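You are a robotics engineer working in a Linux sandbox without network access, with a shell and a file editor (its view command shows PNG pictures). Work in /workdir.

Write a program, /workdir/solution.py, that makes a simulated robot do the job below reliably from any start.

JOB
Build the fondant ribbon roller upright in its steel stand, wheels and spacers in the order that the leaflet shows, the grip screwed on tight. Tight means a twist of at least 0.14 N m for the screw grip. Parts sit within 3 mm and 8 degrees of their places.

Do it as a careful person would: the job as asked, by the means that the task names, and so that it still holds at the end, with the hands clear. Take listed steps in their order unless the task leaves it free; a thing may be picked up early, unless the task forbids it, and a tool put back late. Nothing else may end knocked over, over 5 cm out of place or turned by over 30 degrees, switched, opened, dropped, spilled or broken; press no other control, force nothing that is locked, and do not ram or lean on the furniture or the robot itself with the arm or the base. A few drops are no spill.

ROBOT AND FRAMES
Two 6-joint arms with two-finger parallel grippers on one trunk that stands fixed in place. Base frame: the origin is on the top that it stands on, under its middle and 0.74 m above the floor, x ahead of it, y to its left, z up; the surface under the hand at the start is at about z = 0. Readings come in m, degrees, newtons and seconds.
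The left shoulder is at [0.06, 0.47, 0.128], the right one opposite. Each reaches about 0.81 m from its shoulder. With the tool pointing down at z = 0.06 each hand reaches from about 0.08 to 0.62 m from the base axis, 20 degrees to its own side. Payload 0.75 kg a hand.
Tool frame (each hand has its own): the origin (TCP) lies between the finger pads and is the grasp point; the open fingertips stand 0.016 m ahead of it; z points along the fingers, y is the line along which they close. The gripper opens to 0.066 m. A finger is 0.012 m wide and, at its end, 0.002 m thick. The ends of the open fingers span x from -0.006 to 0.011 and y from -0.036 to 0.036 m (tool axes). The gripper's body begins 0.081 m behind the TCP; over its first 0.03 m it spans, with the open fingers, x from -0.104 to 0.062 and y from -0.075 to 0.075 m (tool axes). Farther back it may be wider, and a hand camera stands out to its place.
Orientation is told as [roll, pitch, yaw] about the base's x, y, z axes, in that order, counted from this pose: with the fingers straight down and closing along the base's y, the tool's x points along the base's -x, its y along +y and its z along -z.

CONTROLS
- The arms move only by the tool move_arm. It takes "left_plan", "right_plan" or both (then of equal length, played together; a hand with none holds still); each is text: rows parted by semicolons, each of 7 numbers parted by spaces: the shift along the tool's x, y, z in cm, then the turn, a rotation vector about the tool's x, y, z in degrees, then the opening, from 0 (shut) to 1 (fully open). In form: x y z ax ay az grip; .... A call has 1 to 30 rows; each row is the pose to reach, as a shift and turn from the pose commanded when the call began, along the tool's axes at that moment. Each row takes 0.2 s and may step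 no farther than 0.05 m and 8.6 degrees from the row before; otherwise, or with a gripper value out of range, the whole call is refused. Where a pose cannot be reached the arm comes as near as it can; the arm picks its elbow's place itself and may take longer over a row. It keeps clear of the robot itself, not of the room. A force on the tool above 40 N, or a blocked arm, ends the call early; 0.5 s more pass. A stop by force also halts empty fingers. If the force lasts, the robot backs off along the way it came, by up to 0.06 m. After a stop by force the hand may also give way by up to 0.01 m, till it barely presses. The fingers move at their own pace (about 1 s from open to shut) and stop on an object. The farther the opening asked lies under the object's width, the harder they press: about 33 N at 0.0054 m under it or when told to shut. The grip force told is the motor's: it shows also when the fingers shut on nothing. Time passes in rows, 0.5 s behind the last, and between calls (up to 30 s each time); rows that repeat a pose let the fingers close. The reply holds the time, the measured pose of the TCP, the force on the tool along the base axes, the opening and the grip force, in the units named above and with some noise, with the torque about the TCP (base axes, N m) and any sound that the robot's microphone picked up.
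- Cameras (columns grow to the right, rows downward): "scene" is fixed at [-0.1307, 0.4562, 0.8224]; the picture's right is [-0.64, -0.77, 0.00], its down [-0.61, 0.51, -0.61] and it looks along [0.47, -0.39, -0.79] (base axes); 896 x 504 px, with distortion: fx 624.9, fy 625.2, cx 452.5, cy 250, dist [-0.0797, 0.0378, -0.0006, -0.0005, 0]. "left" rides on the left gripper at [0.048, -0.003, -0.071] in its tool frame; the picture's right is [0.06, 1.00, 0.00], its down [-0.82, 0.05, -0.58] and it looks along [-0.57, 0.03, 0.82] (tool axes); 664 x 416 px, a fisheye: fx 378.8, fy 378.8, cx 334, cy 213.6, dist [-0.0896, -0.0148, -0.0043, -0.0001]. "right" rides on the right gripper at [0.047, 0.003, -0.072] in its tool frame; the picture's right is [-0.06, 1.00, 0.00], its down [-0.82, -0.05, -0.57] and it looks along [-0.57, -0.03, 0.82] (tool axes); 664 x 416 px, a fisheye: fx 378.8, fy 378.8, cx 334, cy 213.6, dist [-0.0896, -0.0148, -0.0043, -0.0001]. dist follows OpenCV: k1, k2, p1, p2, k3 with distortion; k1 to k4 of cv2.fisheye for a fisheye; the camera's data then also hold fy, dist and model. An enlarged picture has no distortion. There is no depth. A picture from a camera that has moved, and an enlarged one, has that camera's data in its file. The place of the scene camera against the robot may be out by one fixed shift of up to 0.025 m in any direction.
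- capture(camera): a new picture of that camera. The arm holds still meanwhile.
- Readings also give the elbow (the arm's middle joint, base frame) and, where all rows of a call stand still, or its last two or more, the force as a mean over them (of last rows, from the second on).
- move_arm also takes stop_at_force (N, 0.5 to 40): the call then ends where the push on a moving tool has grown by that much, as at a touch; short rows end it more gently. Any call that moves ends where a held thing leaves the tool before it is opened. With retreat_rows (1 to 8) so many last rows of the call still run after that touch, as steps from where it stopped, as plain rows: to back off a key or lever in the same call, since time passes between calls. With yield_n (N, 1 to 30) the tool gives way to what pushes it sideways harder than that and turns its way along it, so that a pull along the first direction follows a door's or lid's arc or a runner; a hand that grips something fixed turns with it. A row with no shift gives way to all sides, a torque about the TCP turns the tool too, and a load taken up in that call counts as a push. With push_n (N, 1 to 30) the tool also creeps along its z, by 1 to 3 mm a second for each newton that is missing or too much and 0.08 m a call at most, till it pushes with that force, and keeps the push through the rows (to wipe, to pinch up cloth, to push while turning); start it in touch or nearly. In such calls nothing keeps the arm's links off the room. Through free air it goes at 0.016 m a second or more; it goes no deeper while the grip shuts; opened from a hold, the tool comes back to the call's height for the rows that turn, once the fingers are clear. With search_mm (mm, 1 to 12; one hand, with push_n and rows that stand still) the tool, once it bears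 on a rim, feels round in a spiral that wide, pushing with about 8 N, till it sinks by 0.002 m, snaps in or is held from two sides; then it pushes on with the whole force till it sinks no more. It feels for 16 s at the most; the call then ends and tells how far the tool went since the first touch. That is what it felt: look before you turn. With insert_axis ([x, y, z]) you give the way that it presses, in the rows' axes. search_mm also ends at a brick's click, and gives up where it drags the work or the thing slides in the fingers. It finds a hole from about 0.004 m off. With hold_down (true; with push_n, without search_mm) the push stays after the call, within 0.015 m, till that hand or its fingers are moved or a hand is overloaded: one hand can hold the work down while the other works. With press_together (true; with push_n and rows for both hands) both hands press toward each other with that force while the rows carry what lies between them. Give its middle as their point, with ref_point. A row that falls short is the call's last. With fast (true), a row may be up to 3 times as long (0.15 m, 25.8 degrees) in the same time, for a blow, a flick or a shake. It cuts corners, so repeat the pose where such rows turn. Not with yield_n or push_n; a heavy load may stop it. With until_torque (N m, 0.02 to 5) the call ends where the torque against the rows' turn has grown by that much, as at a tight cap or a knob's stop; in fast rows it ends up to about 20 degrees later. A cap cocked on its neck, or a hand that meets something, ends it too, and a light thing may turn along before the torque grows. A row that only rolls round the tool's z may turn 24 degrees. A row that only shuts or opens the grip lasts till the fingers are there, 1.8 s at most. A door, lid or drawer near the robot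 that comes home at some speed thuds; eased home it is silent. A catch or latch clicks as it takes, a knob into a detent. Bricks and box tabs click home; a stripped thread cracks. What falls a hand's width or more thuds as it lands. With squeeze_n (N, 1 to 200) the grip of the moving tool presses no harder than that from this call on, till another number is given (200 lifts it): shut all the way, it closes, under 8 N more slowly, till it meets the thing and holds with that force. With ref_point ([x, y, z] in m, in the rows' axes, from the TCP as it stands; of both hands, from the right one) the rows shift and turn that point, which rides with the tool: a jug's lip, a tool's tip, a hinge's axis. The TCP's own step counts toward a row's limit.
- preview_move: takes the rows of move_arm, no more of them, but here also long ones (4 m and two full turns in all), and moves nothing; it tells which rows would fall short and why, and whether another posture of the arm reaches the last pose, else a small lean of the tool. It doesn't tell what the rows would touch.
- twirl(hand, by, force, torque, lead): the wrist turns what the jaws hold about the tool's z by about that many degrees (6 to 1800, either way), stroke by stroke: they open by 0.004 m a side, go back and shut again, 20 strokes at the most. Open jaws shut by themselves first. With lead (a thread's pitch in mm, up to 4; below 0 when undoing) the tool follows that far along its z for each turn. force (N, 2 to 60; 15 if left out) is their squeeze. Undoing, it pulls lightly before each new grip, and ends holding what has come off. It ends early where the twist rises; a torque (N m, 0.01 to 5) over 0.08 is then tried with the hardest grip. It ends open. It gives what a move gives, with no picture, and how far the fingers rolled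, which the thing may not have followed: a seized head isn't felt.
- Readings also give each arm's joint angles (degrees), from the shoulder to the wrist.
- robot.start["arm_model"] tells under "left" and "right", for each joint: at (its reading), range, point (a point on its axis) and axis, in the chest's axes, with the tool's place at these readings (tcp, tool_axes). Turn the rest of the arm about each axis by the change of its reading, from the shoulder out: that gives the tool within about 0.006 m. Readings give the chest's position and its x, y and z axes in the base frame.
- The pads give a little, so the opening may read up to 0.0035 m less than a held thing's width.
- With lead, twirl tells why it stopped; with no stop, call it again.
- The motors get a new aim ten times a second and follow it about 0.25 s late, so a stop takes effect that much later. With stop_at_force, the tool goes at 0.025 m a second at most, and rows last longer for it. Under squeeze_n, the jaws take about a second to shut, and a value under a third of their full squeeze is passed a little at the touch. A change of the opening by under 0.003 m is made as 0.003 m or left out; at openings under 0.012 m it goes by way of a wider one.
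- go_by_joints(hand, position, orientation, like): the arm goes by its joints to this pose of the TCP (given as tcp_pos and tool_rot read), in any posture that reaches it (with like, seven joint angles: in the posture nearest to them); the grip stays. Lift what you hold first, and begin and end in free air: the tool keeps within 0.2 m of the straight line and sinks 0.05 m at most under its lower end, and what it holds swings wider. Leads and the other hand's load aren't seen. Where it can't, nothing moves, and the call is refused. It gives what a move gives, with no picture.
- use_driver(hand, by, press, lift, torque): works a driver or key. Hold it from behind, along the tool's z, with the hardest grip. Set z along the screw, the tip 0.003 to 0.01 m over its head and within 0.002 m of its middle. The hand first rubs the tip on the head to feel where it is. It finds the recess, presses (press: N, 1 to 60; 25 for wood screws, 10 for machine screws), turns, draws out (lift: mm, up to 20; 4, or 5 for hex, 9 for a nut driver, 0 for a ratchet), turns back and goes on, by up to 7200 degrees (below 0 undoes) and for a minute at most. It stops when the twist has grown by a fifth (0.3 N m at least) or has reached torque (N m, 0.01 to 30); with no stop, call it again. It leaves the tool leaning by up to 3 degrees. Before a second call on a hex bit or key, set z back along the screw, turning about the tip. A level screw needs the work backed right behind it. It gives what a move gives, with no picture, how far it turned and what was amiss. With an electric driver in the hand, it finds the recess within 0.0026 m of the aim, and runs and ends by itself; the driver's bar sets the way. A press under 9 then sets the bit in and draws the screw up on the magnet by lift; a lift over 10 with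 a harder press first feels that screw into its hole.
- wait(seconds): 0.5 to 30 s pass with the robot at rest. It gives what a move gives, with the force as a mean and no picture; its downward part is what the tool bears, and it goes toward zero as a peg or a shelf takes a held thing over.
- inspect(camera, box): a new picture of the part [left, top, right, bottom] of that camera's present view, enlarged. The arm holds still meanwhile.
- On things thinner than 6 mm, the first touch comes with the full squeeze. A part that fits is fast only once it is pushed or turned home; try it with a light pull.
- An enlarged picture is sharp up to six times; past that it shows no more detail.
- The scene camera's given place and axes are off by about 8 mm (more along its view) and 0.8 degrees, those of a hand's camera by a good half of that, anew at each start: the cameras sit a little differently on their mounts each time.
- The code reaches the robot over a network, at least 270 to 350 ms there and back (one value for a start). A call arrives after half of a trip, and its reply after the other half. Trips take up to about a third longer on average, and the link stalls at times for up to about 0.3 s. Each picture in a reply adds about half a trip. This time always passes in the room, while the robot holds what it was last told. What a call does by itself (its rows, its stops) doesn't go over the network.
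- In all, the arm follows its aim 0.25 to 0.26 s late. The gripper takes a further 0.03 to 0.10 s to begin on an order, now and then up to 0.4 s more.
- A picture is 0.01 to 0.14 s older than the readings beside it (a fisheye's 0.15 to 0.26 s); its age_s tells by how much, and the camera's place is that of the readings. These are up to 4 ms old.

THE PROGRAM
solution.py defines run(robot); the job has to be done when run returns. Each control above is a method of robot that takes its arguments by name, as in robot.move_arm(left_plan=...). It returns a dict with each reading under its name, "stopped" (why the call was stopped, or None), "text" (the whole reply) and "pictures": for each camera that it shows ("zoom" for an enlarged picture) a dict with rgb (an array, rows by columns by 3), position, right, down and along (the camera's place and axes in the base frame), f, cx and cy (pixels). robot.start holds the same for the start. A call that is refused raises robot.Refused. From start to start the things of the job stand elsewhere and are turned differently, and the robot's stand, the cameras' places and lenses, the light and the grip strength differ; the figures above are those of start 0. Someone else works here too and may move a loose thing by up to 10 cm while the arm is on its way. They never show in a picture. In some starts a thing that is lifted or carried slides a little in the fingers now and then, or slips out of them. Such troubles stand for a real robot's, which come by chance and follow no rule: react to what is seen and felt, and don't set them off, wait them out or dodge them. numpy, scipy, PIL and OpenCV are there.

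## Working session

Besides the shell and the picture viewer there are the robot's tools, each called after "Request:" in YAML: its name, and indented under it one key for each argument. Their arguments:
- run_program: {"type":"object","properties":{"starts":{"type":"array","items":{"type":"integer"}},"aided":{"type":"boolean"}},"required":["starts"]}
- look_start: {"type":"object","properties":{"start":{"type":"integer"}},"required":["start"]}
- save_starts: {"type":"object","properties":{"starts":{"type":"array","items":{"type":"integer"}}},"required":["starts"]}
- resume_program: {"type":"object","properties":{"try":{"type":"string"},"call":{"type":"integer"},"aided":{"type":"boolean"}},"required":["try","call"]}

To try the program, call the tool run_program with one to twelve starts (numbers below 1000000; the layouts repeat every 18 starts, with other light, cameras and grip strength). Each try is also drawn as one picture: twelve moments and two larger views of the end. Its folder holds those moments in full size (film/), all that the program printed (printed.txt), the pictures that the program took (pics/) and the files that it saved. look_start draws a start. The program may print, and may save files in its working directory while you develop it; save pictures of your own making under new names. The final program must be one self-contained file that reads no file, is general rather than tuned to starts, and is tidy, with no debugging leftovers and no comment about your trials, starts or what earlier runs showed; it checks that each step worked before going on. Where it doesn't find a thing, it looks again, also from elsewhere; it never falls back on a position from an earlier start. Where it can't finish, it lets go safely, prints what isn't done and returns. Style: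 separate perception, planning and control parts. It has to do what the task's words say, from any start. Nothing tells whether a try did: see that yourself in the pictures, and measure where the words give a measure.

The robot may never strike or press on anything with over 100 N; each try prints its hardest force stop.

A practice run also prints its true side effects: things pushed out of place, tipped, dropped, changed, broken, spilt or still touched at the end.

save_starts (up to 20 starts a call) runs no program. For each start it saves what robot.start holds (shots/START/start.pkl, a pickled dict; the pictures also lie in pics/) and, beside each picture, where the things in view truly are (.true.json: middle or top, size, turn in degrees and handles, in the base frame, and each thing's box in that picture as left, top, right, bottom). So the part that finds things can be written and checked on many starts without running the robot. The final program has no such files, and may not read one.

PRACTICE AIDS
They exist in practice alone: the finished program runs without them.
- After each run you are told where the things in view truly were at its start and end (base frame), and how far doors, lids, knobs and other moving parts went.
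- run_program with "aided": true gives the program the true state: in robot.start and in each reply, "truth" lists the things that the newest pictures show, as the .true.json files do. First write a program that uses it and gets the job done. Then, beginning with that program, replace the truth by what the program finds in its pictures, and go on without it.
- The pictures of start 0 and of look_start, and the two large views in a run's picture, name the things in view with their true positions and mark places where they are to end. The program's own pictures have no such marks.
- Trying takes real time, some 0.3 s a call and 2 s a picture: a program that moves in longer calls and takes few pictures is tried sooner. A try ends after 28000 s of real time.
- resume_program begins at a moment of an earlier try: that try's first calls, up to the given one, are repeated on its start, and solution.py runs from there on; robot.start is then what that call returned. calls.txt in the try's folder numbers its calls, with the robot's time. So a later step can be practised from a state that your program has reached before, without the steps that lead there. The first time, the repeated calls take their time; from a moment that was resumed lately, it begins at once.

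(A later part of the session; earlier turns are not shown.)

View /tmp/m2.png

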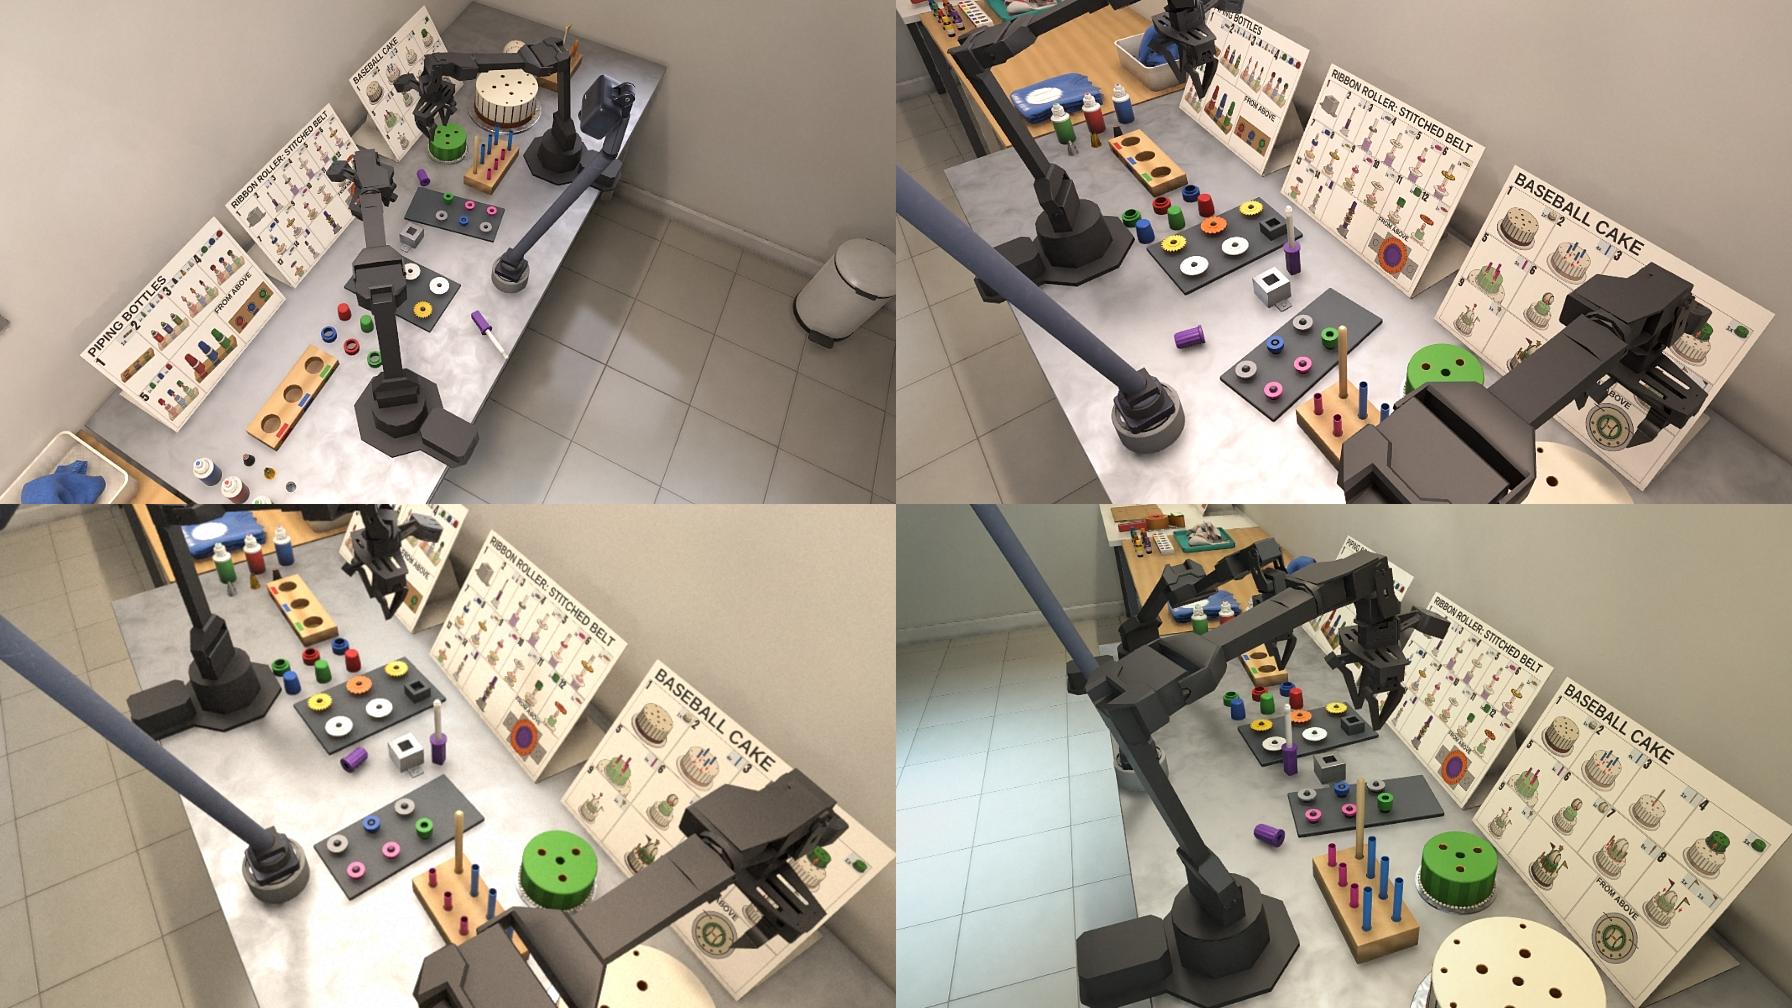

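View /tmp/m3.png

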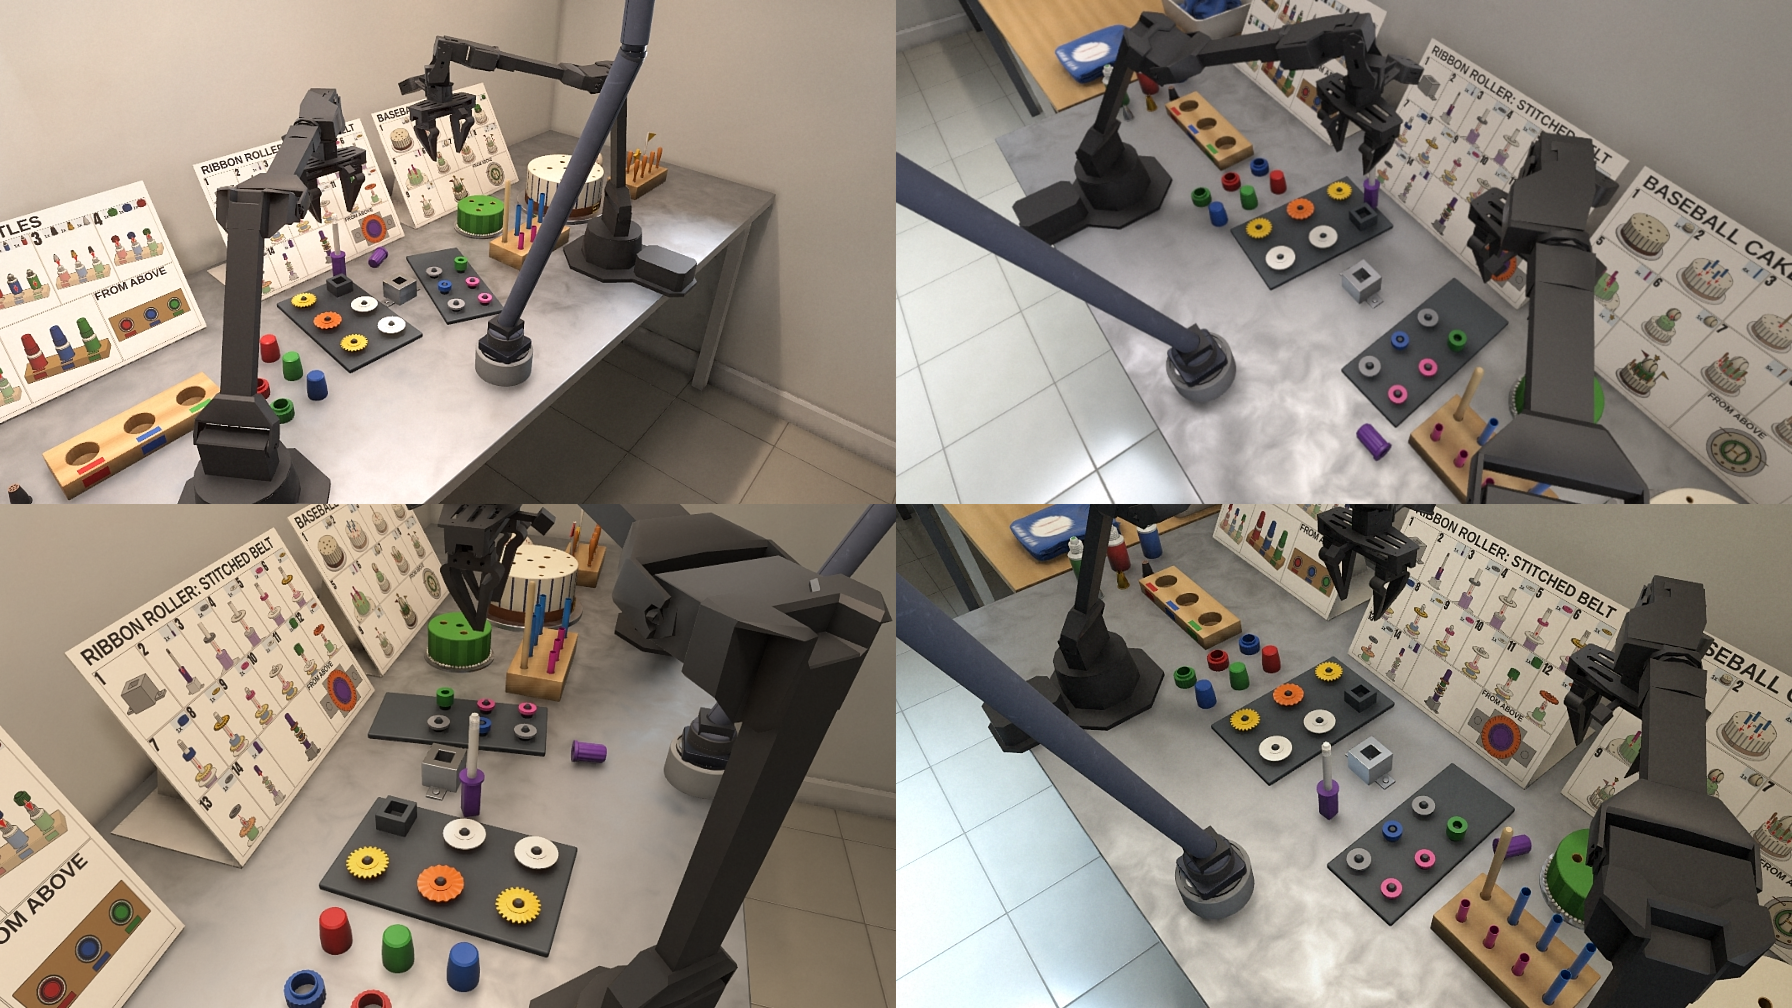

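View /tmp/m4.png

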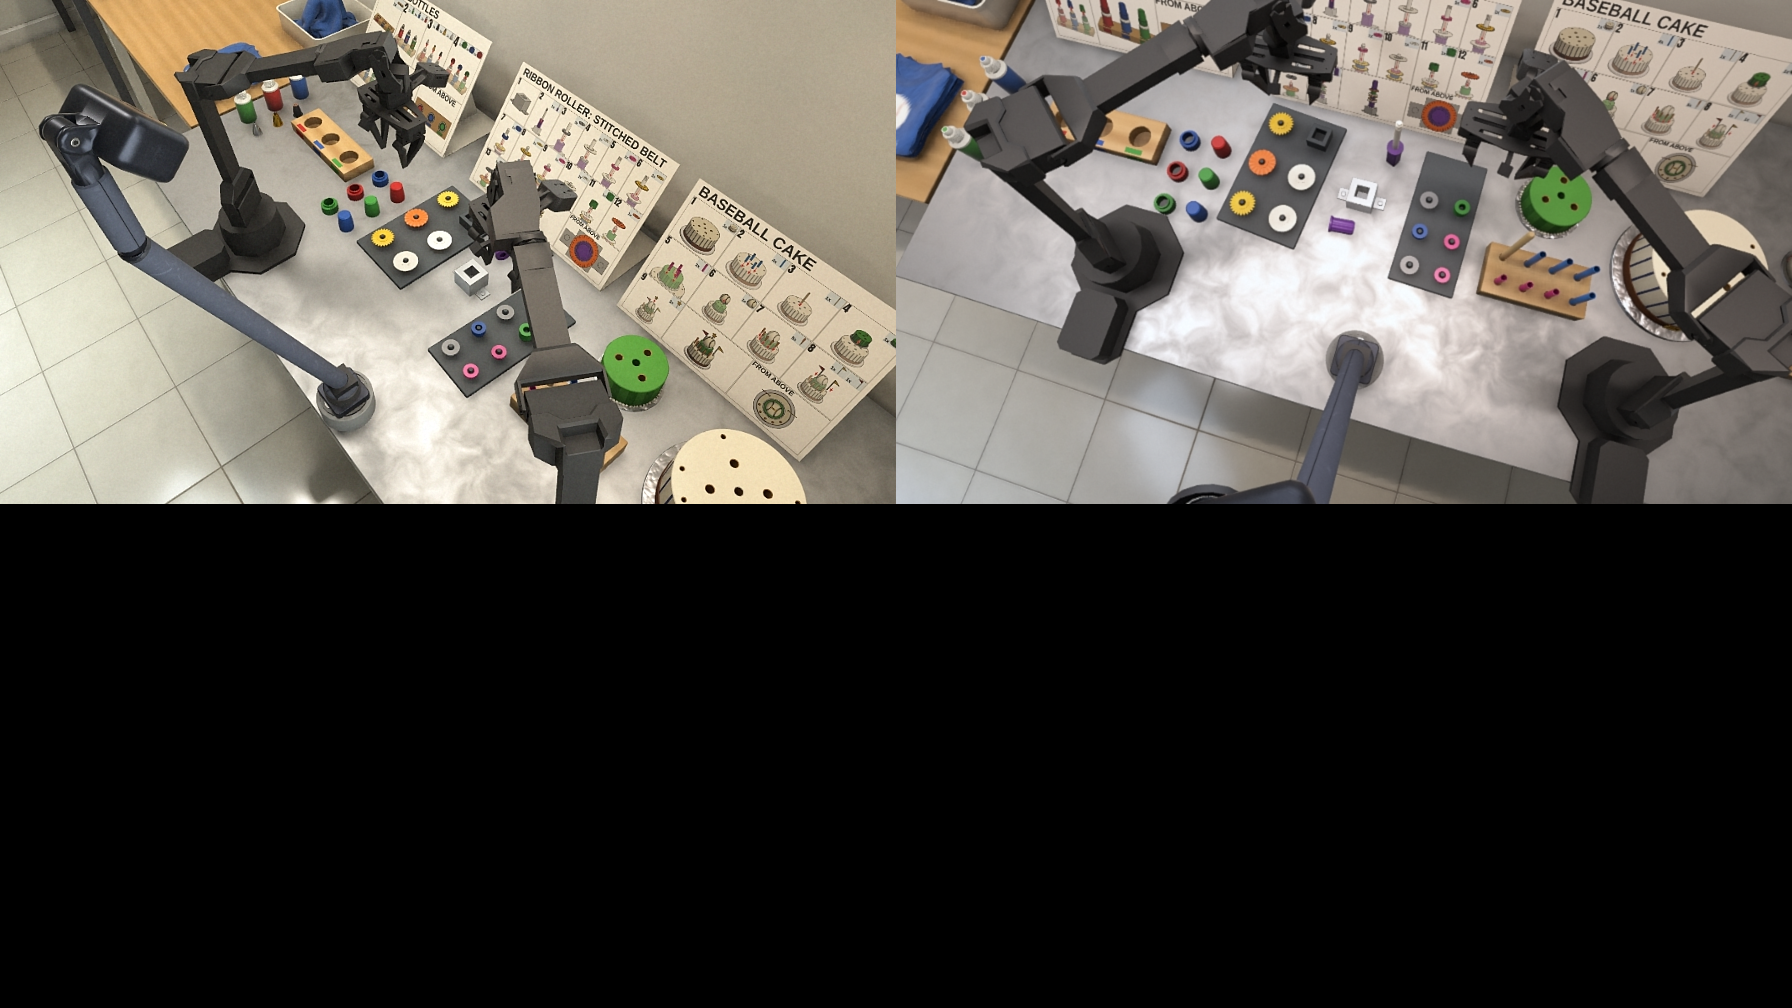

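```bash
cd /workdir; cat > solution.py <<'EOF'
import numpy as np, time
def run(robot):
    print([m for m in dir(robot) if not m.startswith('_')])
    t=time.time()
    r=robot.inspect(camera='scene', box=[380,60,600,200]); print(r['text'], list(r['pictures']), time.time()-t)
    print({k:(v.shape if k=='rgb' else v) for k,v in r['pictures']['zoom'].items()})
    r=robot.inspect(camera='scene', box=[380,160,600,300])
    r=robot.inspect(camera='scene', box=[340,250,420,320])
    r=robot.inspect(camera='scene', box=[360,190,430,280])
    r=robot.inspect(camera='scene', box=[260,310,330,350])
    t=time.time()
    r=robot.move_arm(left_plan='0 0 -1 0 0 0 1'); print(r['text'], list(r['pictures']), time.time()-t)
    t=time.time()
    r=robot.move_arm(left_plan='0 0 -1 0 0 0 1',right_plan='0 0 -1 0 0 0 1'); print(r['text'], list(r['pictures']), time.time()-t)
    t=time.time()
    r=robot.capture(camera='left'); print(r['text'], list(r['pictures']), time.time()-t)
    t=time.time()
    r=robot.wait(seconds=0.5); print(r['text'], list(r['pictures']), time.time()-t)
    t=time.time()
    r=robot.inspect(camera='left', box=[232,50,432,250]); print(r['text'], list(r['pictures']), time.time()-t)
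    print({k:(v.shape if k=='rgb' else v) for k,v in r['pictures']['zoom'].items()})
    r=robot.preview_move(left_plan='0 0 -1 0 0 0 1; 0 -60 0 0 0 0 1'); print(r)
EOF
```

```text
(no output)
```

Request:
run_program:
  starts: [9]

```text
start 9: the program ran to its end; ended at 7 s after 11 calls; force stops 0; side effects: none; picture: runs/002_start9/film.png
truly, at the start (base frame, m): roller spindle middle [0.365, 0.149, 0.077], turned -97.0 degrees; washer middle [0.291, 0.012, 0.022], turned -79.0 degrees; edge wheel middle [0.303, 0.259, 0.023], turned -89.0 degrees; narrow spacer middle [0.174, -0.075, 0.023], turned -79.0 degrees; stitch wheel middle [0.212, 0.342, 0.023], turned -89.0 degrees; medium spacer middle [0.227, -0.001, 0.025], turned -79.0 degrees; stitch wheel middle [0.392, 0.344, 0.023], turned -89.0 degrees; narrow spacer middle [0.239, -0.062, 0.023], turned -79.0 degrees; edge wheel middle [0.213, 0.258, 0.023], turned -89.0 degrees; wide spacer middle [0.304, -0.049, 0.03], turned -79.0 degrees; wavy wheel middle [0.302, 0.343, 0.023], turned -89.0 degrees; washer middle [0.162, -0.014, 0.022], turned -79.0 degrees; screw grip middle [0.123, 0.11, 0.015], turned -129.0 degrees; pinstriped tier middle [0.308, -0.49, 0.054], turned -90.0 degrees; cake leaflet middle [0.582, -0.32, 0.133], turned -90.0 degrees; long dowel straw middle [0.246, -0.297, 0.067], turned 90.0 degrees
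truly, at the end (base frame, m): roller spindle middle [0.365, 0.149, 0.077], turned -97.0 degrees; washer middle [0.291, 0.012, 0.022], turned -79.0 degrees; edge wheel middle [0.303, 0.259, 0.023], turned -89.0 degrees; narrow spacer middle [0.174, -0.075, 0.023], turned -79.0 degrees; stitch wheel middle [0.212, 0.342, 0.023], turned -89.0 degrees; medium spacer middle [0.227, -0.001, 0.025], turned -79.0 degrees; stitch wheel middle [0.392, 0.344, 0.023], turned -89.0 degrees; narrow spacer middle [0.239, -0.062, 0.023], turned -79.0 degrees; edge wheel middle [0.213, 0.258, 0.023], turned -89.0 degrees; wide spacer middle [0.304, -0.049, 0.03], turned -79.0 degrees; wavy wheel middle [0.302, 0.343, 0.023], turned -89.0 degrees; washer middle [0.162, -0.014, 0.022], turned -79.0 degrees; screw grip middle [0.123, 0.11, 0.015], turned -129.0 degrees; pinstriped tier middle [0.308, -0.49, 0.054], turned -90.0 degrees; cake leaflet middle [0.582, -0.32, 0.133], turned -90.0 degrees; long dowel straw middle [0.246, -0.297, 0.067], turned 90.0 degrees

chest position: [0.0, -0.0002, 0.1282]
chest axes: [[1.0, 0.0, 0.0], [0.0, 1.0, 0.0], [0.0, 0.0, 1.0]] [] 1.1184325218200684
t: 4.5
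left_tcp_pos: [0.3064, 0.3415, 0.3586]
left_tool_rot: [-0.1, -0.1, -0.1]
left_contact_force: [-4.7, 3.7, -8.4]
left_torque: [-0.06, -0.26, 0.03]
left_finger_gap: 0.066
left_grip_force: 0.0
left_joint angles: [27.5, -10.4, 0.0, 75.9, 0.1, 114.4, 27.4]
left_elbow: [0.0638, 0.4681, 0.4341]
right_tcp_pos: [0.3955, -0.47, 0.2109]
right_tool_rot: [-0.2, 0.8, -0.1]
right_contact_force: [-3.2, 0.4, -5.8]
right_torque: [0.07, -0.28, 0.02]
right_finger_gap: 0.066
right_grip_force: 0.0
right_joint angles: [0.1, -3.9, 0.0, 97.9, -0.2, 86.9, 0.2]
right_elbow: [0.0989, -0.4699, 0.431]
left joints allow a turn about the tool's z of: [200.0, -140.0]
right joints allow a turn about the tool's z of: [170.0, -170.0]
chest position: [0.0, -0.0002, 0.1282]
chest axes: [[1.0, 0.0, 0.0], [0.0, 1.0, 0.0], [0.0, 0.0, 1.0]] [] 1.044121503829956
taken ['left'] 1.7361655235290527
t: 6.3
left_tcp_pos: [0.3064, 0.3416, 0.3593]
left_tool_rot: [-0.1, -0.1, -0.1]
left_contact_force: [-5.8, 1.3, -6.9]
left_mean force: [-5.6, 3.03, -7.75]
left_torque: [-0.1, -0.24, 0.07]
left_finger_gap: 0.066
left_grip_force: 0.1
left_joint angles: [27.5, -10.3, 0.0, 75.7, 0.1, 114.5, 27.4]
left_elbow: [0.0638, 0.4681, 0.4341]
right_tcp_pos: [0.3957, -0.4703, 0.2116]
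right_tool_rot: [-0.2, 0.7, -0.1]
right_contact_force: [-2.8, -0.3, -4.6]
right_mean force: [-3.39, 0.0, -4.48]
right_torque: [0.03, -0.25, 0.03]
right_finger_gap: 0.066
right_grip_force: 0.0
right_joint angles: [0.1, -3.9, 0.0, 97.7, -0.2, 86.9, 0.2]
right_elbow: [0.0989, -0.4699, 0.431]
chest position: [0.0, -0.0002, 0.1282]
chest axes: [[1.0, 0.0, 0.0], [0.0, 1.0, 0.0], [0.0, 0.0, 1.0]] [] 1.3006088733673096
2.94 times; it has an f, cx and cy of its own ['zoom'] 2.211836814880371
{'position': array([0.258 , 0.338 , 0.4292]), 'right': array([-0.0592,  0.9983, -0.0027]), 'down': array([0.8157, 0.05  , 0.5762]), 'along': array([ 0.5753,  0.032 , -0.8173]), 'f': 1113.2, 'cx': 339.0, 'cy': 548.2, 'age_s': 0.222, 'rgb': (664, 664, 3)}
{'stopped': None, 'text': 'left hand would fall short: row 2 (row 2: joint 5 at its end (1 is at the shoulder); short by 0.413 m and 0.0 degrees; no clear posture reaches the last pose from here)', 'left hand would fall short': 'row 2 (row 2: joint 5 at its end (1 is at the shoulder); short by 0.413 m and 0.0 degrees; no clear posture reaches the last pose from here)', 'pictures': {}}
```

```bash
cd /workdir; ls -R runs/002_start9; cat runs/002_start9/calls.txt; head -60 runs/002_start9/printed.txt
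```

```text
runs/002_start9:
calls.txt
film
film.png
pics
printed.txt
solution.py

runs/002_start9/film:
00_0s.png
01_0s.png
02_0s.png
03_6s.png
04_6s.png
05_6s.png
06_6s.png
07_6s.png
08_6s.png
09_7s.png
10_7s.png
11_7s.png

runs/002_start9/pics:
000_left.json
000_left.png
000_right.json
000_right.png
000_scene.json
000_scene.png
001_zoom.json
001_zoom.png
002_zoom.json
002_zoom.png
003_zoom.json
003_zoom.png
004_zoom.json
004_zoom.png
005_zoom.json
005_zoom.png
008_left.json
008_left.png
011_zoom.json
011_zoom.png
1 0.2 s inspect
2 0.7 s inspect
3 1.2 s inspect
4 1.8 s inspect
5 2.2 s inspect
6 3.4 s move_arm
7 4.5 s move_arm
8 4.8 s capture
9 6.3 s wait
10 6.7 s inspect
11 7.2 s preview_move
['Refused', 'start']
3.56 times; it has an f, cx and cy of its own ['zoom'] 1.712172269821167
{'position': array([-0.1035, -0.6013,  0.828 ]), 'right': array([ 0.7847, -0.6199,  0.    ]), 'down': array([-0.4089, -0.5176, -0.7515]), 'along': array([ 0.4659,  0.5897, -0.6597]), 'f': 2225.3, 'cx': 312.2, 'cy': 683.7, 'age_s': 0.035, 'rgb': (506, 896, 3)}
t: 3.4
left_tcp_pos: [0.3056, 0.3415, 0.3478]
left_tool_rot: [-0.1, -0.1, -0.1]
left_contact_force: [-5.7, 2.7, -7.3]
left_torque: [-0.05, -0.25, 0.02]
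left_finger_gap: 0.066
left_grip_force: 0.0
left_joint angles: [27.5, -11.4, 0.0, 79.1, 0.1, 112.2, 27.4]
left_elbow: [0.0589, 0.4702, 0.434]
right_tcp_pos: [0.3957, -0.4702, 0.2042]
right_tool_rot: [-0.2, 0.5, -0.1]
right_contact_force: [3.6, -1.1, 2.2]
right_torque: [0.09, 0.21, 0.02]
right_finger_gap: 0.066
right_grip_force: 0.1
right_joint angles: [0.1, -3.9, 0.0, 99.2, -0.2, 85.3, 0.2]
right_elbow: [0.0989, -0.4699, 0.431]
left joints allow a turn about the tool's z of: [200.0, -140.0]
chest position: [0.0, -0.0002, 0.1282]
chest axes: [[1.0, 0.0, 0.0], [0.0, 1.0, 0.0], [0.0, 0.0, 1.0]] [] 1.1184325218200684
t: 4.5
left_tcp_pos: [0.3064, 0.3415, 0.3586]
left_tool_rot: [-0.1, -0.1, -0.1]
left_contact_force: [-4.7, 3.7, -8.4]
left_torque: [-0.06, -0.26, 0.03]
left_finger_gap: 0.066
left_grip_force: 0.0
left_joint angles: [27.5, -10.4, 0.0, 75.9, 0.1, 114.4, 27.4]
left_elbow: [0.0638, 0.4681, 0.4341]
right_tcp_pos: [0.3955, -0.47, 0.2109]
right_tool_rot: [-0.2, 0.8, -0.1]
right_contact_force: [-3.2, 0.4, -5.8]
right_torque: [0.07, -0.28, 0.02]
right_finger_gap: 0.066
right_grip_force: 0.0
right_joint angles: [0.1, -3.9, 0.0, 97.9, -0.2, 86.9, 0.2]
right_elbow: [0.0989, -0.4699, 0.431]
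left joints allow a turn about the tool's z of: [200.0, -140.0]
right joints allow a turn about the tool's z of: [170.0, -170.0]
chest position: [0.0, -0.0002, 0.1282]
chest axes: [[1.0, 0.0, 0.0], [0.0, 1.0, 0.0], [0.0, 0.0, 1.0]] [] 1.044121503829956
taken ['left'] 1.7361655235290527
t: 6.3
left_tcp_pos: [0.3064, 0.3416, 0.3593]
left_tool_rot: [-0.1, -0.1, -0.1]
left_contact_force: [-5.8, 1.3, -6.9]
left_mean force: [-5.6, 3.03, -7.75]
left_torque: [-0.1, -0.24, 0.07]
left_finger_gap: 0.066
left_grip_force: 0.1
left_joint angles: [27.5, -10.3, 0.0, 75.7, 0.1, 114.5, 27.4]
left_elbow: [0.0638, 0.4681, 0.4341]
right_tcp_pos: [0.3957, -0.4703, 0.2116]
right_tool_rot: [-0.2, 0.7, -0.1]
right_contact_force: [-2.8, -0.3, -4.6]
right_mean force: [-3.39, 0.0, -4.48]
right_torque: [0.03, -0.25, 0.03]
```

View /workdir/runs/002_start9/film.png

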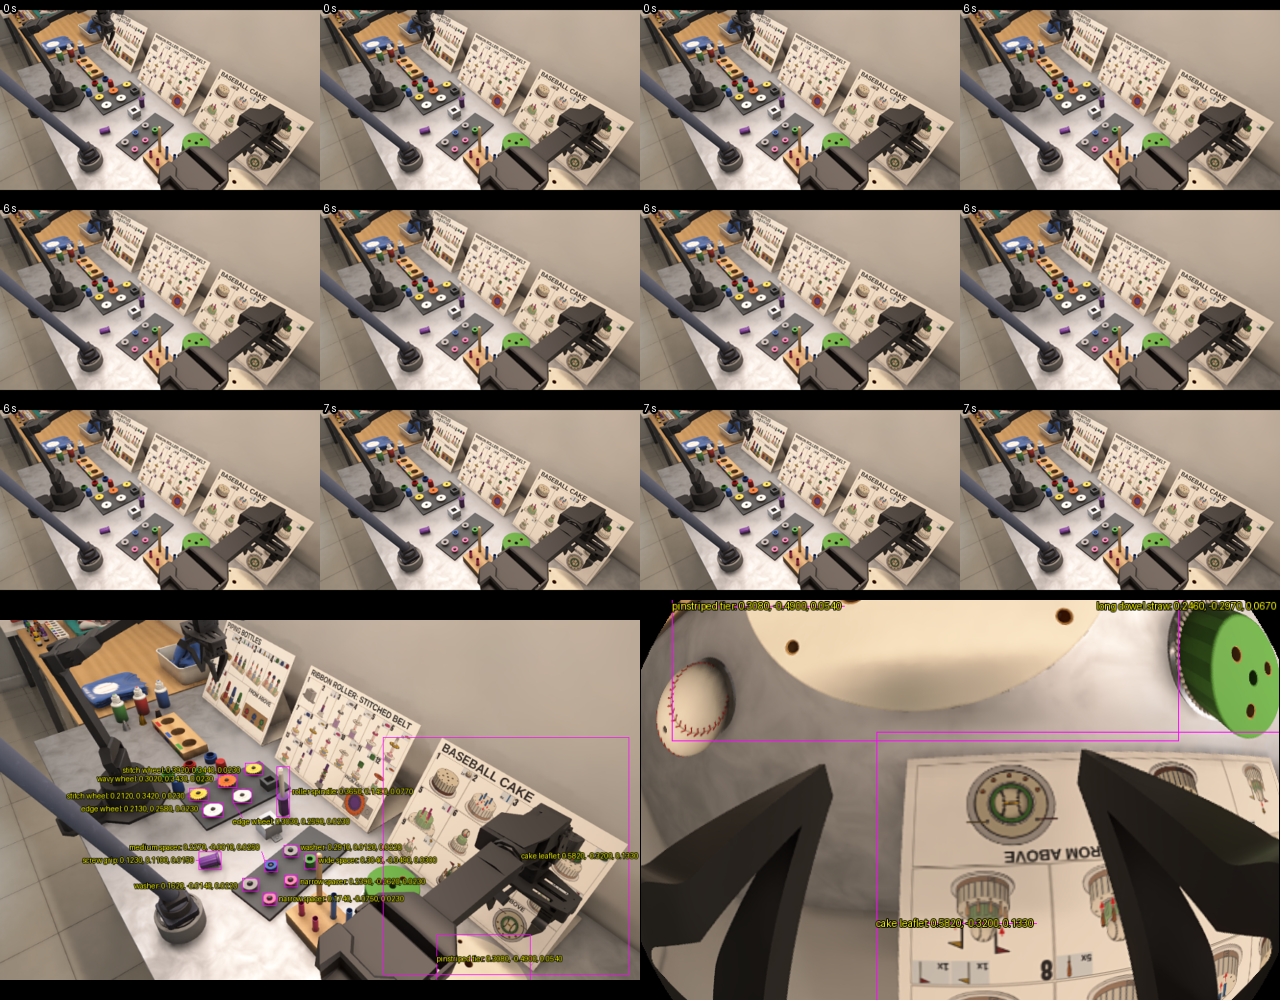

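View /workdir/runs/002_start9/pics/001_zoom.png

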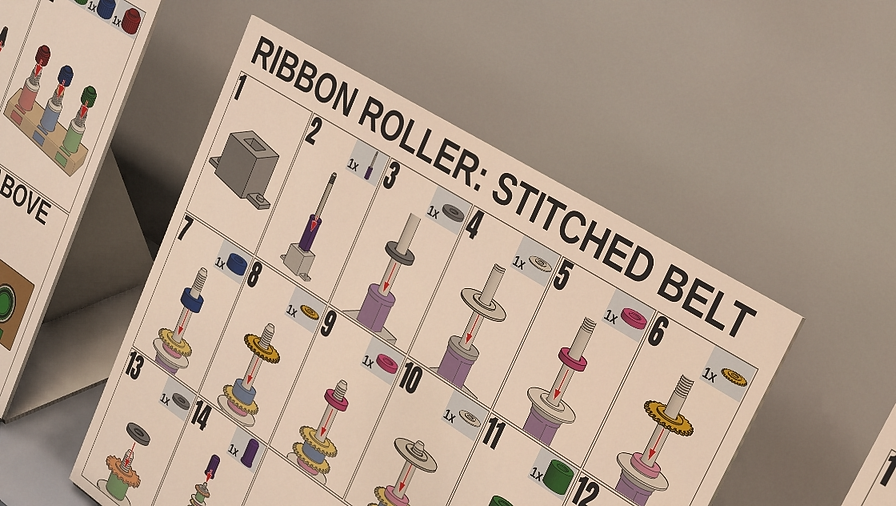

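View /workdir/runs/002_start9/pics/002_zoom.png

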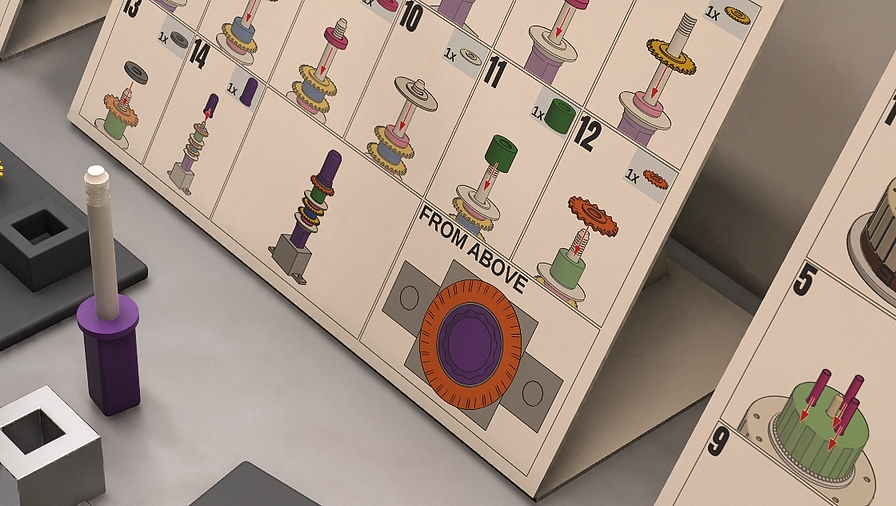

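View /workdir/runs/002_start9/pics/003_zoom.png

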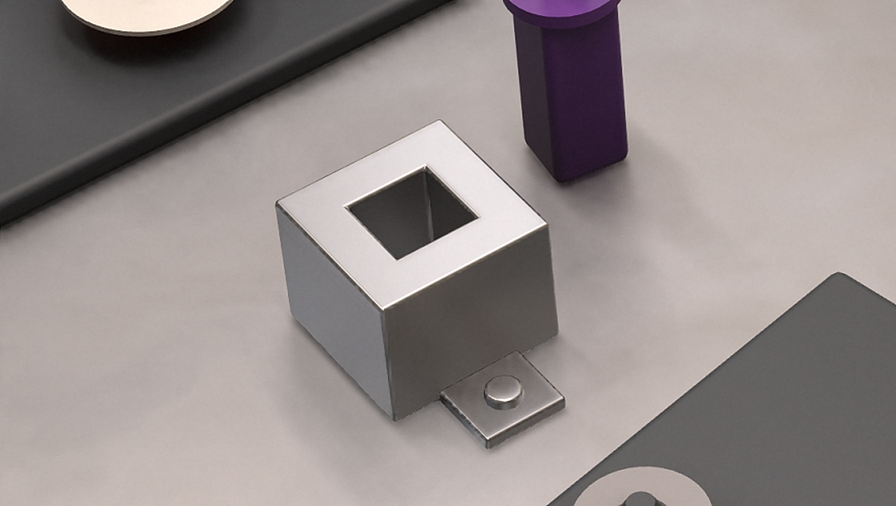

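View /workdir/runs/002_start9/pics/004_zoom.png

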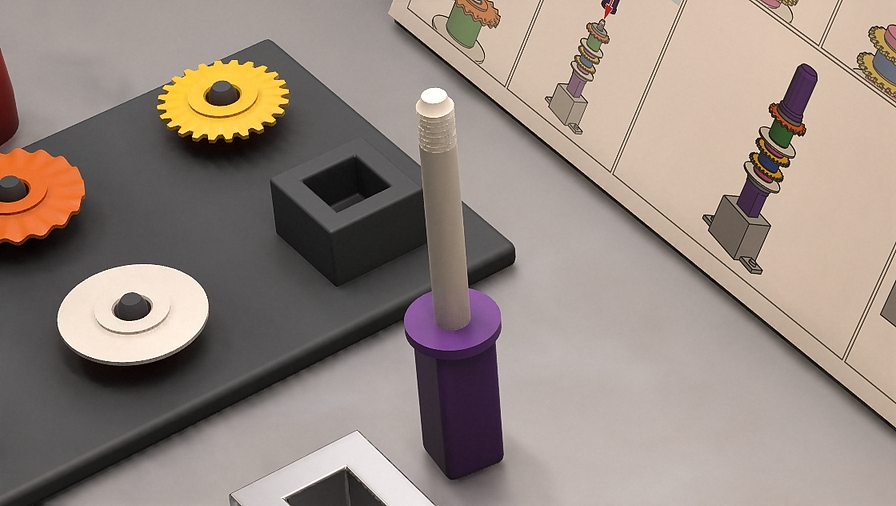

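View /workdir/runs/002_start9/pics/005_zoom.png

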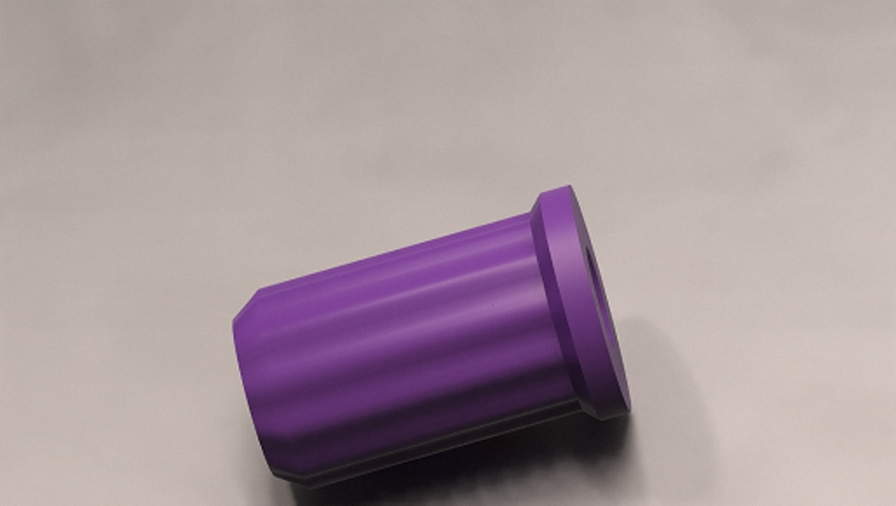

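View /workdir/runs/002_start9/pics/011_zoom.png

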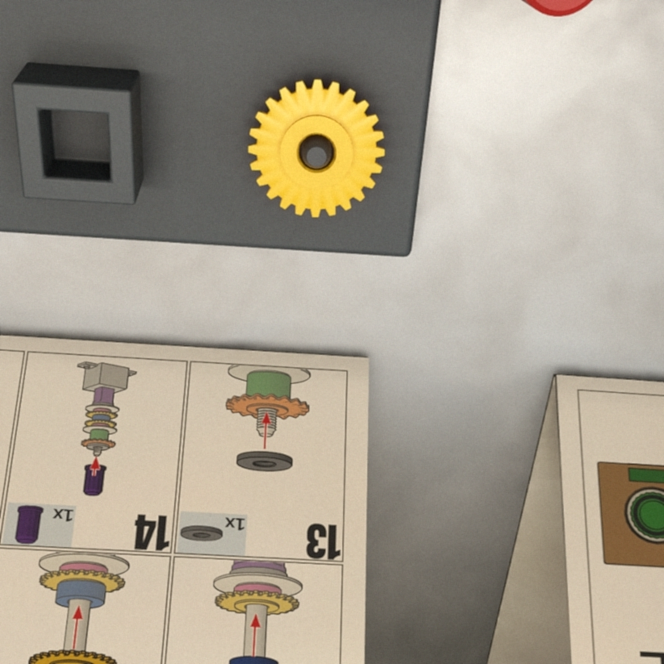

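```bash
cd /workdir; grep -E "start|centre rod|wide spacer|wavy|nozzle|tier|straw" truths.txt | cut -c1-70 | paste -sd' ' | sed 's/--- /\n/g' | sed 's/\[0.0[0-9]*, 0.0[0-9]*, 0.[0-9]*\] *-*[0-9.]* *[0-9]*//g' | cut -c1-260; python3 -c "
import pickle,numpy as np
for s in range(18):
    d=pickle.load(open(f'shots/{s}/start.pkl','rb'))
    p=d['pictures']
    print(s,d['left_tcp_pos'],d['left_tool_rot'],d['right_tcp_pos'],d['right_tool_rot'],np.round(p['scene']['position'],2),p['scene']['f'],p['scene']['rgb'].shape,p['left']['f'],p['left']['rgb'].shape,p['left'].get('model'),p['scene'].get('model'), d['arm_model']['left']['point'][1], d['chest position'])
"
```

```text
start 0    centre rod [0.246, -0.209, 0.099]  [0.0    nozzle cover [0.323, 0.367, 0.021]  [0.    wavy wheel [0.221, 0.248, 0.023]  [0.0    wide spacer [0.311, -0.119, 0.03]  [0. 
start 1    centre rod [0.296, -0.209, 0.099]  [0.0    nozzle cover [0.303, 0.367, 0.021]  [0.    nozzle cover [0.373, 0.367, 0.021]  [0.    wavy wheel [0.266, 0.272, 0.023]  [0.0    wide spacer [0.411, -0.107, 0.03]  [0. 
start 2    centre rod [0.296, -0.209, 0.099]  [0.0    short dowel straw [0.25, -0.209, 0.049] wavy wheel [0.377, 0.275, 0.023]  [0.0    wide spacer [0.368, -0.089, 0.03]  [0. 
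start 3    centre rod [0.296, -0.209, 0.099]  [0.0    long dowel straw [0.296, -0.255, 0.067] short dowel straw [0.25, -0.209, 0.049] wavy wheel [0.347, 0.264, 0.023]  [0.0    wide spacer [0.265, -0.112, 0.03]  [0. 
start 4    centre rod [0.296, -0.159, 0.099]  [0.0    short dowel straw [0.25, -0.159, 0.049] wavy wheel [0.369, 0.317, 0.023]  [0.0    wide spacer [0.304, -0.05, 0.03]  [0.0 
start 5    centre rod [0.296, -0.209, 0.099]  [0.0    short dowel straw [0.25, -0.209, 0.049] wavy wheel [0.356, 0.263, 0.023]  [0.0    wide spacer [0.337, -0.08, 0.03]  [0.0 
start 6    long dowel straw [0.246, -0.297, 0.067] pinstriped tier [0.308, -0.49, 0.054] [0.244, 0.244, 0.107] -90.0 0    wavy wheel [0.314, 0.331, 0.023]  [0.0    wide spacer [0.248, -0.07, 0.03]  [0.0 
start 7    centre rod [0.296, -0.159, 0.099]  [0.0    long dowel straw [0.296, -0.205, 0.067] short dowel straw [0.25, -0.159, 0.049] wavy wheel [0.337, 0.334, 0.023]  [0.0    wide spacer [0.399, -0.056, 0.03]  [0. 
start 8    centre rod [0.246, -0.259, 0.099]  [0.0    long dowel straw [0.246, -0.305, 0.067] wavy wheel [0.238, 0.211, 0.023]  [0.0    wide spacer [0.271, -0.141, 0.03]  [0. 
start 9    long dowel straw [0.246, -0.297, 0.067] pinstriped tier [0.308, -0.49, 0.054] [0.244, 0.244, 0.107] -90.0 0    wavy wheel [0.302, 0.343, 0.023]  [0.0    wide spacer [0.304, -0.049, 0.03]  [0. 
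start 10    nozzle cover [0.323, 0.417, 0.021]  [0.    pinstriped tier [0.308, -0.49, 0.054] [0.244, 0.244, 0.107] -90.0 0    wavy wheel [0.301, 0.335, 0.023]  [0.0    wide spacer [0.242, -0.054, 0.03]  [0. 
start 11    centre rod [0.296, -0.409, 0.099]  [0.0    long dowel straw [0.296, -0.455, 0.067] wavy wheel [0.354, 0.079, 0.023]  [0.0    wide spacer [0.399, -0.282, 0.03]  [0. 
start 12    centre rod [0.246, -0.309, 0.099]  [0.0    nozzle cover [0.323, 0.267, 0.021]  [0.    wavy wheel [0.312, 0.144, 0.023]  [0.0    wide spacer [0.264, -0.18, 0.03]  [0. 
start 13    centre rod [0.246, -0.309, 0.099]  [0.0    long dowel straw [0.246, -0.355, 0.067] wavy wheel [0.314, 0.175, 0.023]  [0.0    wide spacer [0.339, -0.218, 0.03]  [0. 
start 14    centre rod [0.296, -0.159, 0.099]  [0.0    long dowel straw [0.296, -0.205, 0.067] wavy wheel [0.287, 0.324, 0.023]  [0.0    wide spacer [0.399, -0.041, 0.03]  [0. 
start 15    centre rod [0.246, -0.259, 0.099]  [0.0    grass tier [0.383, -0.335, 0.031] [0.132, 0.132, 0.062] -90.0 0 [0.    long dowel straw [0.246, -0.305, 0.067] wavy wheel [0.289, 0.219, 0.023]  [0.0    wide spacer [0.301, -0.159, 0.03]  [0. 
start 16    centre rod [0.296, -0.209, 0.099]  [0.0    long dowel straw [0.296, -0.255, 0.067] short dowel straw [0.25, -0.209, 0.049] wavy wheel [0.358, 0.272, 0.023]  [0.0    wide spacer [0.341, -0.101, 0.03]  [0. 
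start 17    centre rod [0.246, -0.209, 0.099]  [0.0    long dowel straw [0.246, -0.255, 0.067] wavy wheel [0.312, 0.275, 0.023]  [0.0    wide spacer [0.32, -0.117, 0.03]  [0.0
0 [0.339, 0.2457, 0.226] [0.4, 0.4, 0.0] [0.3476, -0.0696, 0.2241] [-0.7, 0.4, 0.1] [-0.13  0.46  0.82] 624.9 (504, 896, 3) 378.8 (416, 664, 3) fisheye radial [0.06, 0.47, 0.0] [-0.0001, -0.0, 0.1279]
1 [0.3316, 0.2559, 0.2688] [0.3, 0.3, 0.0] [0.2881, -0.0326, 0.2632] [-0.7, 0.3, 0.2] [0.11 0.79 0.59] 624.9 (504, 896, 3) 378.8 (416, 664, 3) fisheye radial [0.06, 0.47, 0.0] [-0.0001, 0.0001, 0.1279]
2 [0.3102, 0.1715, 0.2525] [0.5, 0.4, -0.1] [0.3505, -0.053, 0.2236] [-0.6, 0.5, 0.1] [-0.42 -0.55  0.85] 624.9 (504, 896, 3) 378.8 (416, 664, 3) fisheye radial [0.06, 0.47, 0.0] [-0.0002, -0.0001, 0.1279]
3 [0.3209, 0.1504, 0.2585] [0.5, 0.4, 0.0] [0.3403, -0.0996, 0.2516] [-0.5, 0.4, 0.1] [0.01 0.77 1.11] 624.9 (504, 896, 3) 378.8 (416, 664, 3) fisheye radial [0.06, 0.47, 0.0] [0.0001, 0.0, 0.128]
4 [0.3546, 0.223, 0.2257] [0.5, 0.4, 0.0] [0.2859, -0.048, 0.2522] [-0.6, 0.4, 0.1] [-0.08  0.24  0.92] 624.9 (504, 896, 3) 378.8 (416, 664, 3) fisheye radial [0.06, 0.47, 0.0] [-0.0, 0.0001, 0.128]
5 [0.3115, 0.2804, 0.337] [0.4, 0.4, 0.0] [0.2896, -0.0213, 0.2459] [-0.6, 0.3, 0.0] [0.01 0.07 0.96] 474.5 (504, 896, 3) 378.8 (416, 664, 3) fisheye radial [0.06, 0.47, 0.0] [-0.0001, -0.0001, 0.128]
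6 [0.2921, 0.3, 0.342] [0.3, 0.4, 0.0] [0.3959, -0.4695, 0.2043] [-0.1, 0.5, 0.0] [-0.2  -0.66  0.76] 624.9 (504, 896, 3) 378.8 (416, 664, 3) fisheye radial [0.06, 0.47, 0.0] [-0.0001, -0.0004, 0.1281]
7 [0.2766, 0.2224, 0.3079] [0.4, 0.3, 0.0] [0.2881, -0.0338, 0.2454] [-0.7, 0.4, 0.0] [-0.2  -0.42  1.03] 624.9 (504, 896, 3) 378.8 (416, 664, 3) fisheye radial [0.06, 0.47, 0.0] [0.0, -0.0002, 0.1281]
8 [0.328, 0.1342, 0.225] [0.6, 0.4, 0.0] [0.3185, -0.1552, 0.2701] [-0.5, 0.3, 0.1] [-0.28  0.89  1.45] 624.9 (504, 896, 3) 378.8 (416, 664, 3) fisheye radial [0.06, 0.47, 0.0] [0.0001, 0.0001, 0.1278]
9 [0.3072, 0.3408, 0.3384] [0.2, 0.4, -0.1] [0.3959, -0.47, 0.2046] [-0.1, 0.5, -0.1] [-0.1  -0.6   0.83] 624.9 (504, 896, 3) 378.8 (416, 664, 3) fisheye radial [0.06, 0.47, 0.0] [0.0, -0.0002, 0.1282]
10 [0.3333, 0.2541, 0.2624] [0.3, 0.3, 0.0] [0.3964, -0.4696, 0.2583] [-0.1, 0.5, 0.3] [-0.04 -0.59  0.89] 624.9 (504, 896, 3) 378.8 (416, 664, 3) fisheye radial [0.06, 0.47, 0.0] [-0.0001, 0.0001, 0.1281]
11 [0.2901, -0.0036, 0.2231] [0.6, 0.3, 0.0] [0.3199, -0.3781, 0.2857] [-0.2, 0.5, 0.1] [ 0.02 -1.07  0.71] 624.9 (504, 896, 3) 378.8 (416, 664, 3) fisheye radial [0.06, 0.47, 0.0] [-0.0, 0.0, 0.128]
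12 [0.3457, 0.0773, 0.2235] [0.7, 0.5, -0.1] [0.3095, -0.1721, 0.279] [-0.5, 0.3, 0.0] [-0.5   0.7   0.73] 624.9 (504, 896, 3) 378.8 (416, 664, 3) fisheye radial [0.06, 0.47, 0.0] [0.0002, -0.0, 0.128]
13 [0.3499, 0.0567, 0.2236] [0.7, 0.4, -0.1] [0.3149, -0.2761, 0.2624] [-0.4, 0.4, 0.1] [-0.05 -0.43  0.78] 523.8 (504, 896, 3) 378.8 (416, 664, 3) fisheye radial [0.06, 0.47, 0.0] [-0.0001, -0.0, 0.1279]
14 [0.2868, 0.2084, 0.3096] [0.4, 0.3, 0.0] [0.3493, -0.0595, 0.2229] [-0.7, 0.5, 0.1] [0.16 0.77 0.57] 624.9 (504, 896, 3) 378.8 (416, 664, 3) fisheye radial [0.06, 0.47, 0.0] [0.0, -0.0, 0.128]
15 [0.3433, 0.0908, 0.2578] [0.7, 0.4, -0.1] [0.3981, -0.2707, 0.2253] [-0.4, 0.6, 0.1] [-0.12 -0.44  0.77] 624.9 (504, 896, 3) 378.8 (416, 664, 3) fisheye radial [0.06, 0.47, 0.0] [-0.0001, -0.0001, 0.1278]
16 [0.2859, 0.2099, 0.3079] [0.4, 0.3, 0.0] [0.2743, -0.0947, 0.2705] [-0.5, 0.3, 0.0] [-0.14 -0.52  1.05] 624.9 (504, 896, 3) 378.8 (416, 664, 3) fisheye radial [0.06, 0.47, 0.0] [-0.0, 0.0001, 0.128]
17 [0.3636, 0.2071, 0.2251] [0.4, 0.6, 0.0] [0.3294, -0.1305, 0.2242] [-0.7, 0.5, 0.1] [-0.01 -0.02  0.91] 485.6 (504, 896, 3) 378.8 (416, 664, 3) fisheye radial [0.06, 0.47, 0.0] [-0.0001, 0.0001, 0.1279]
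```

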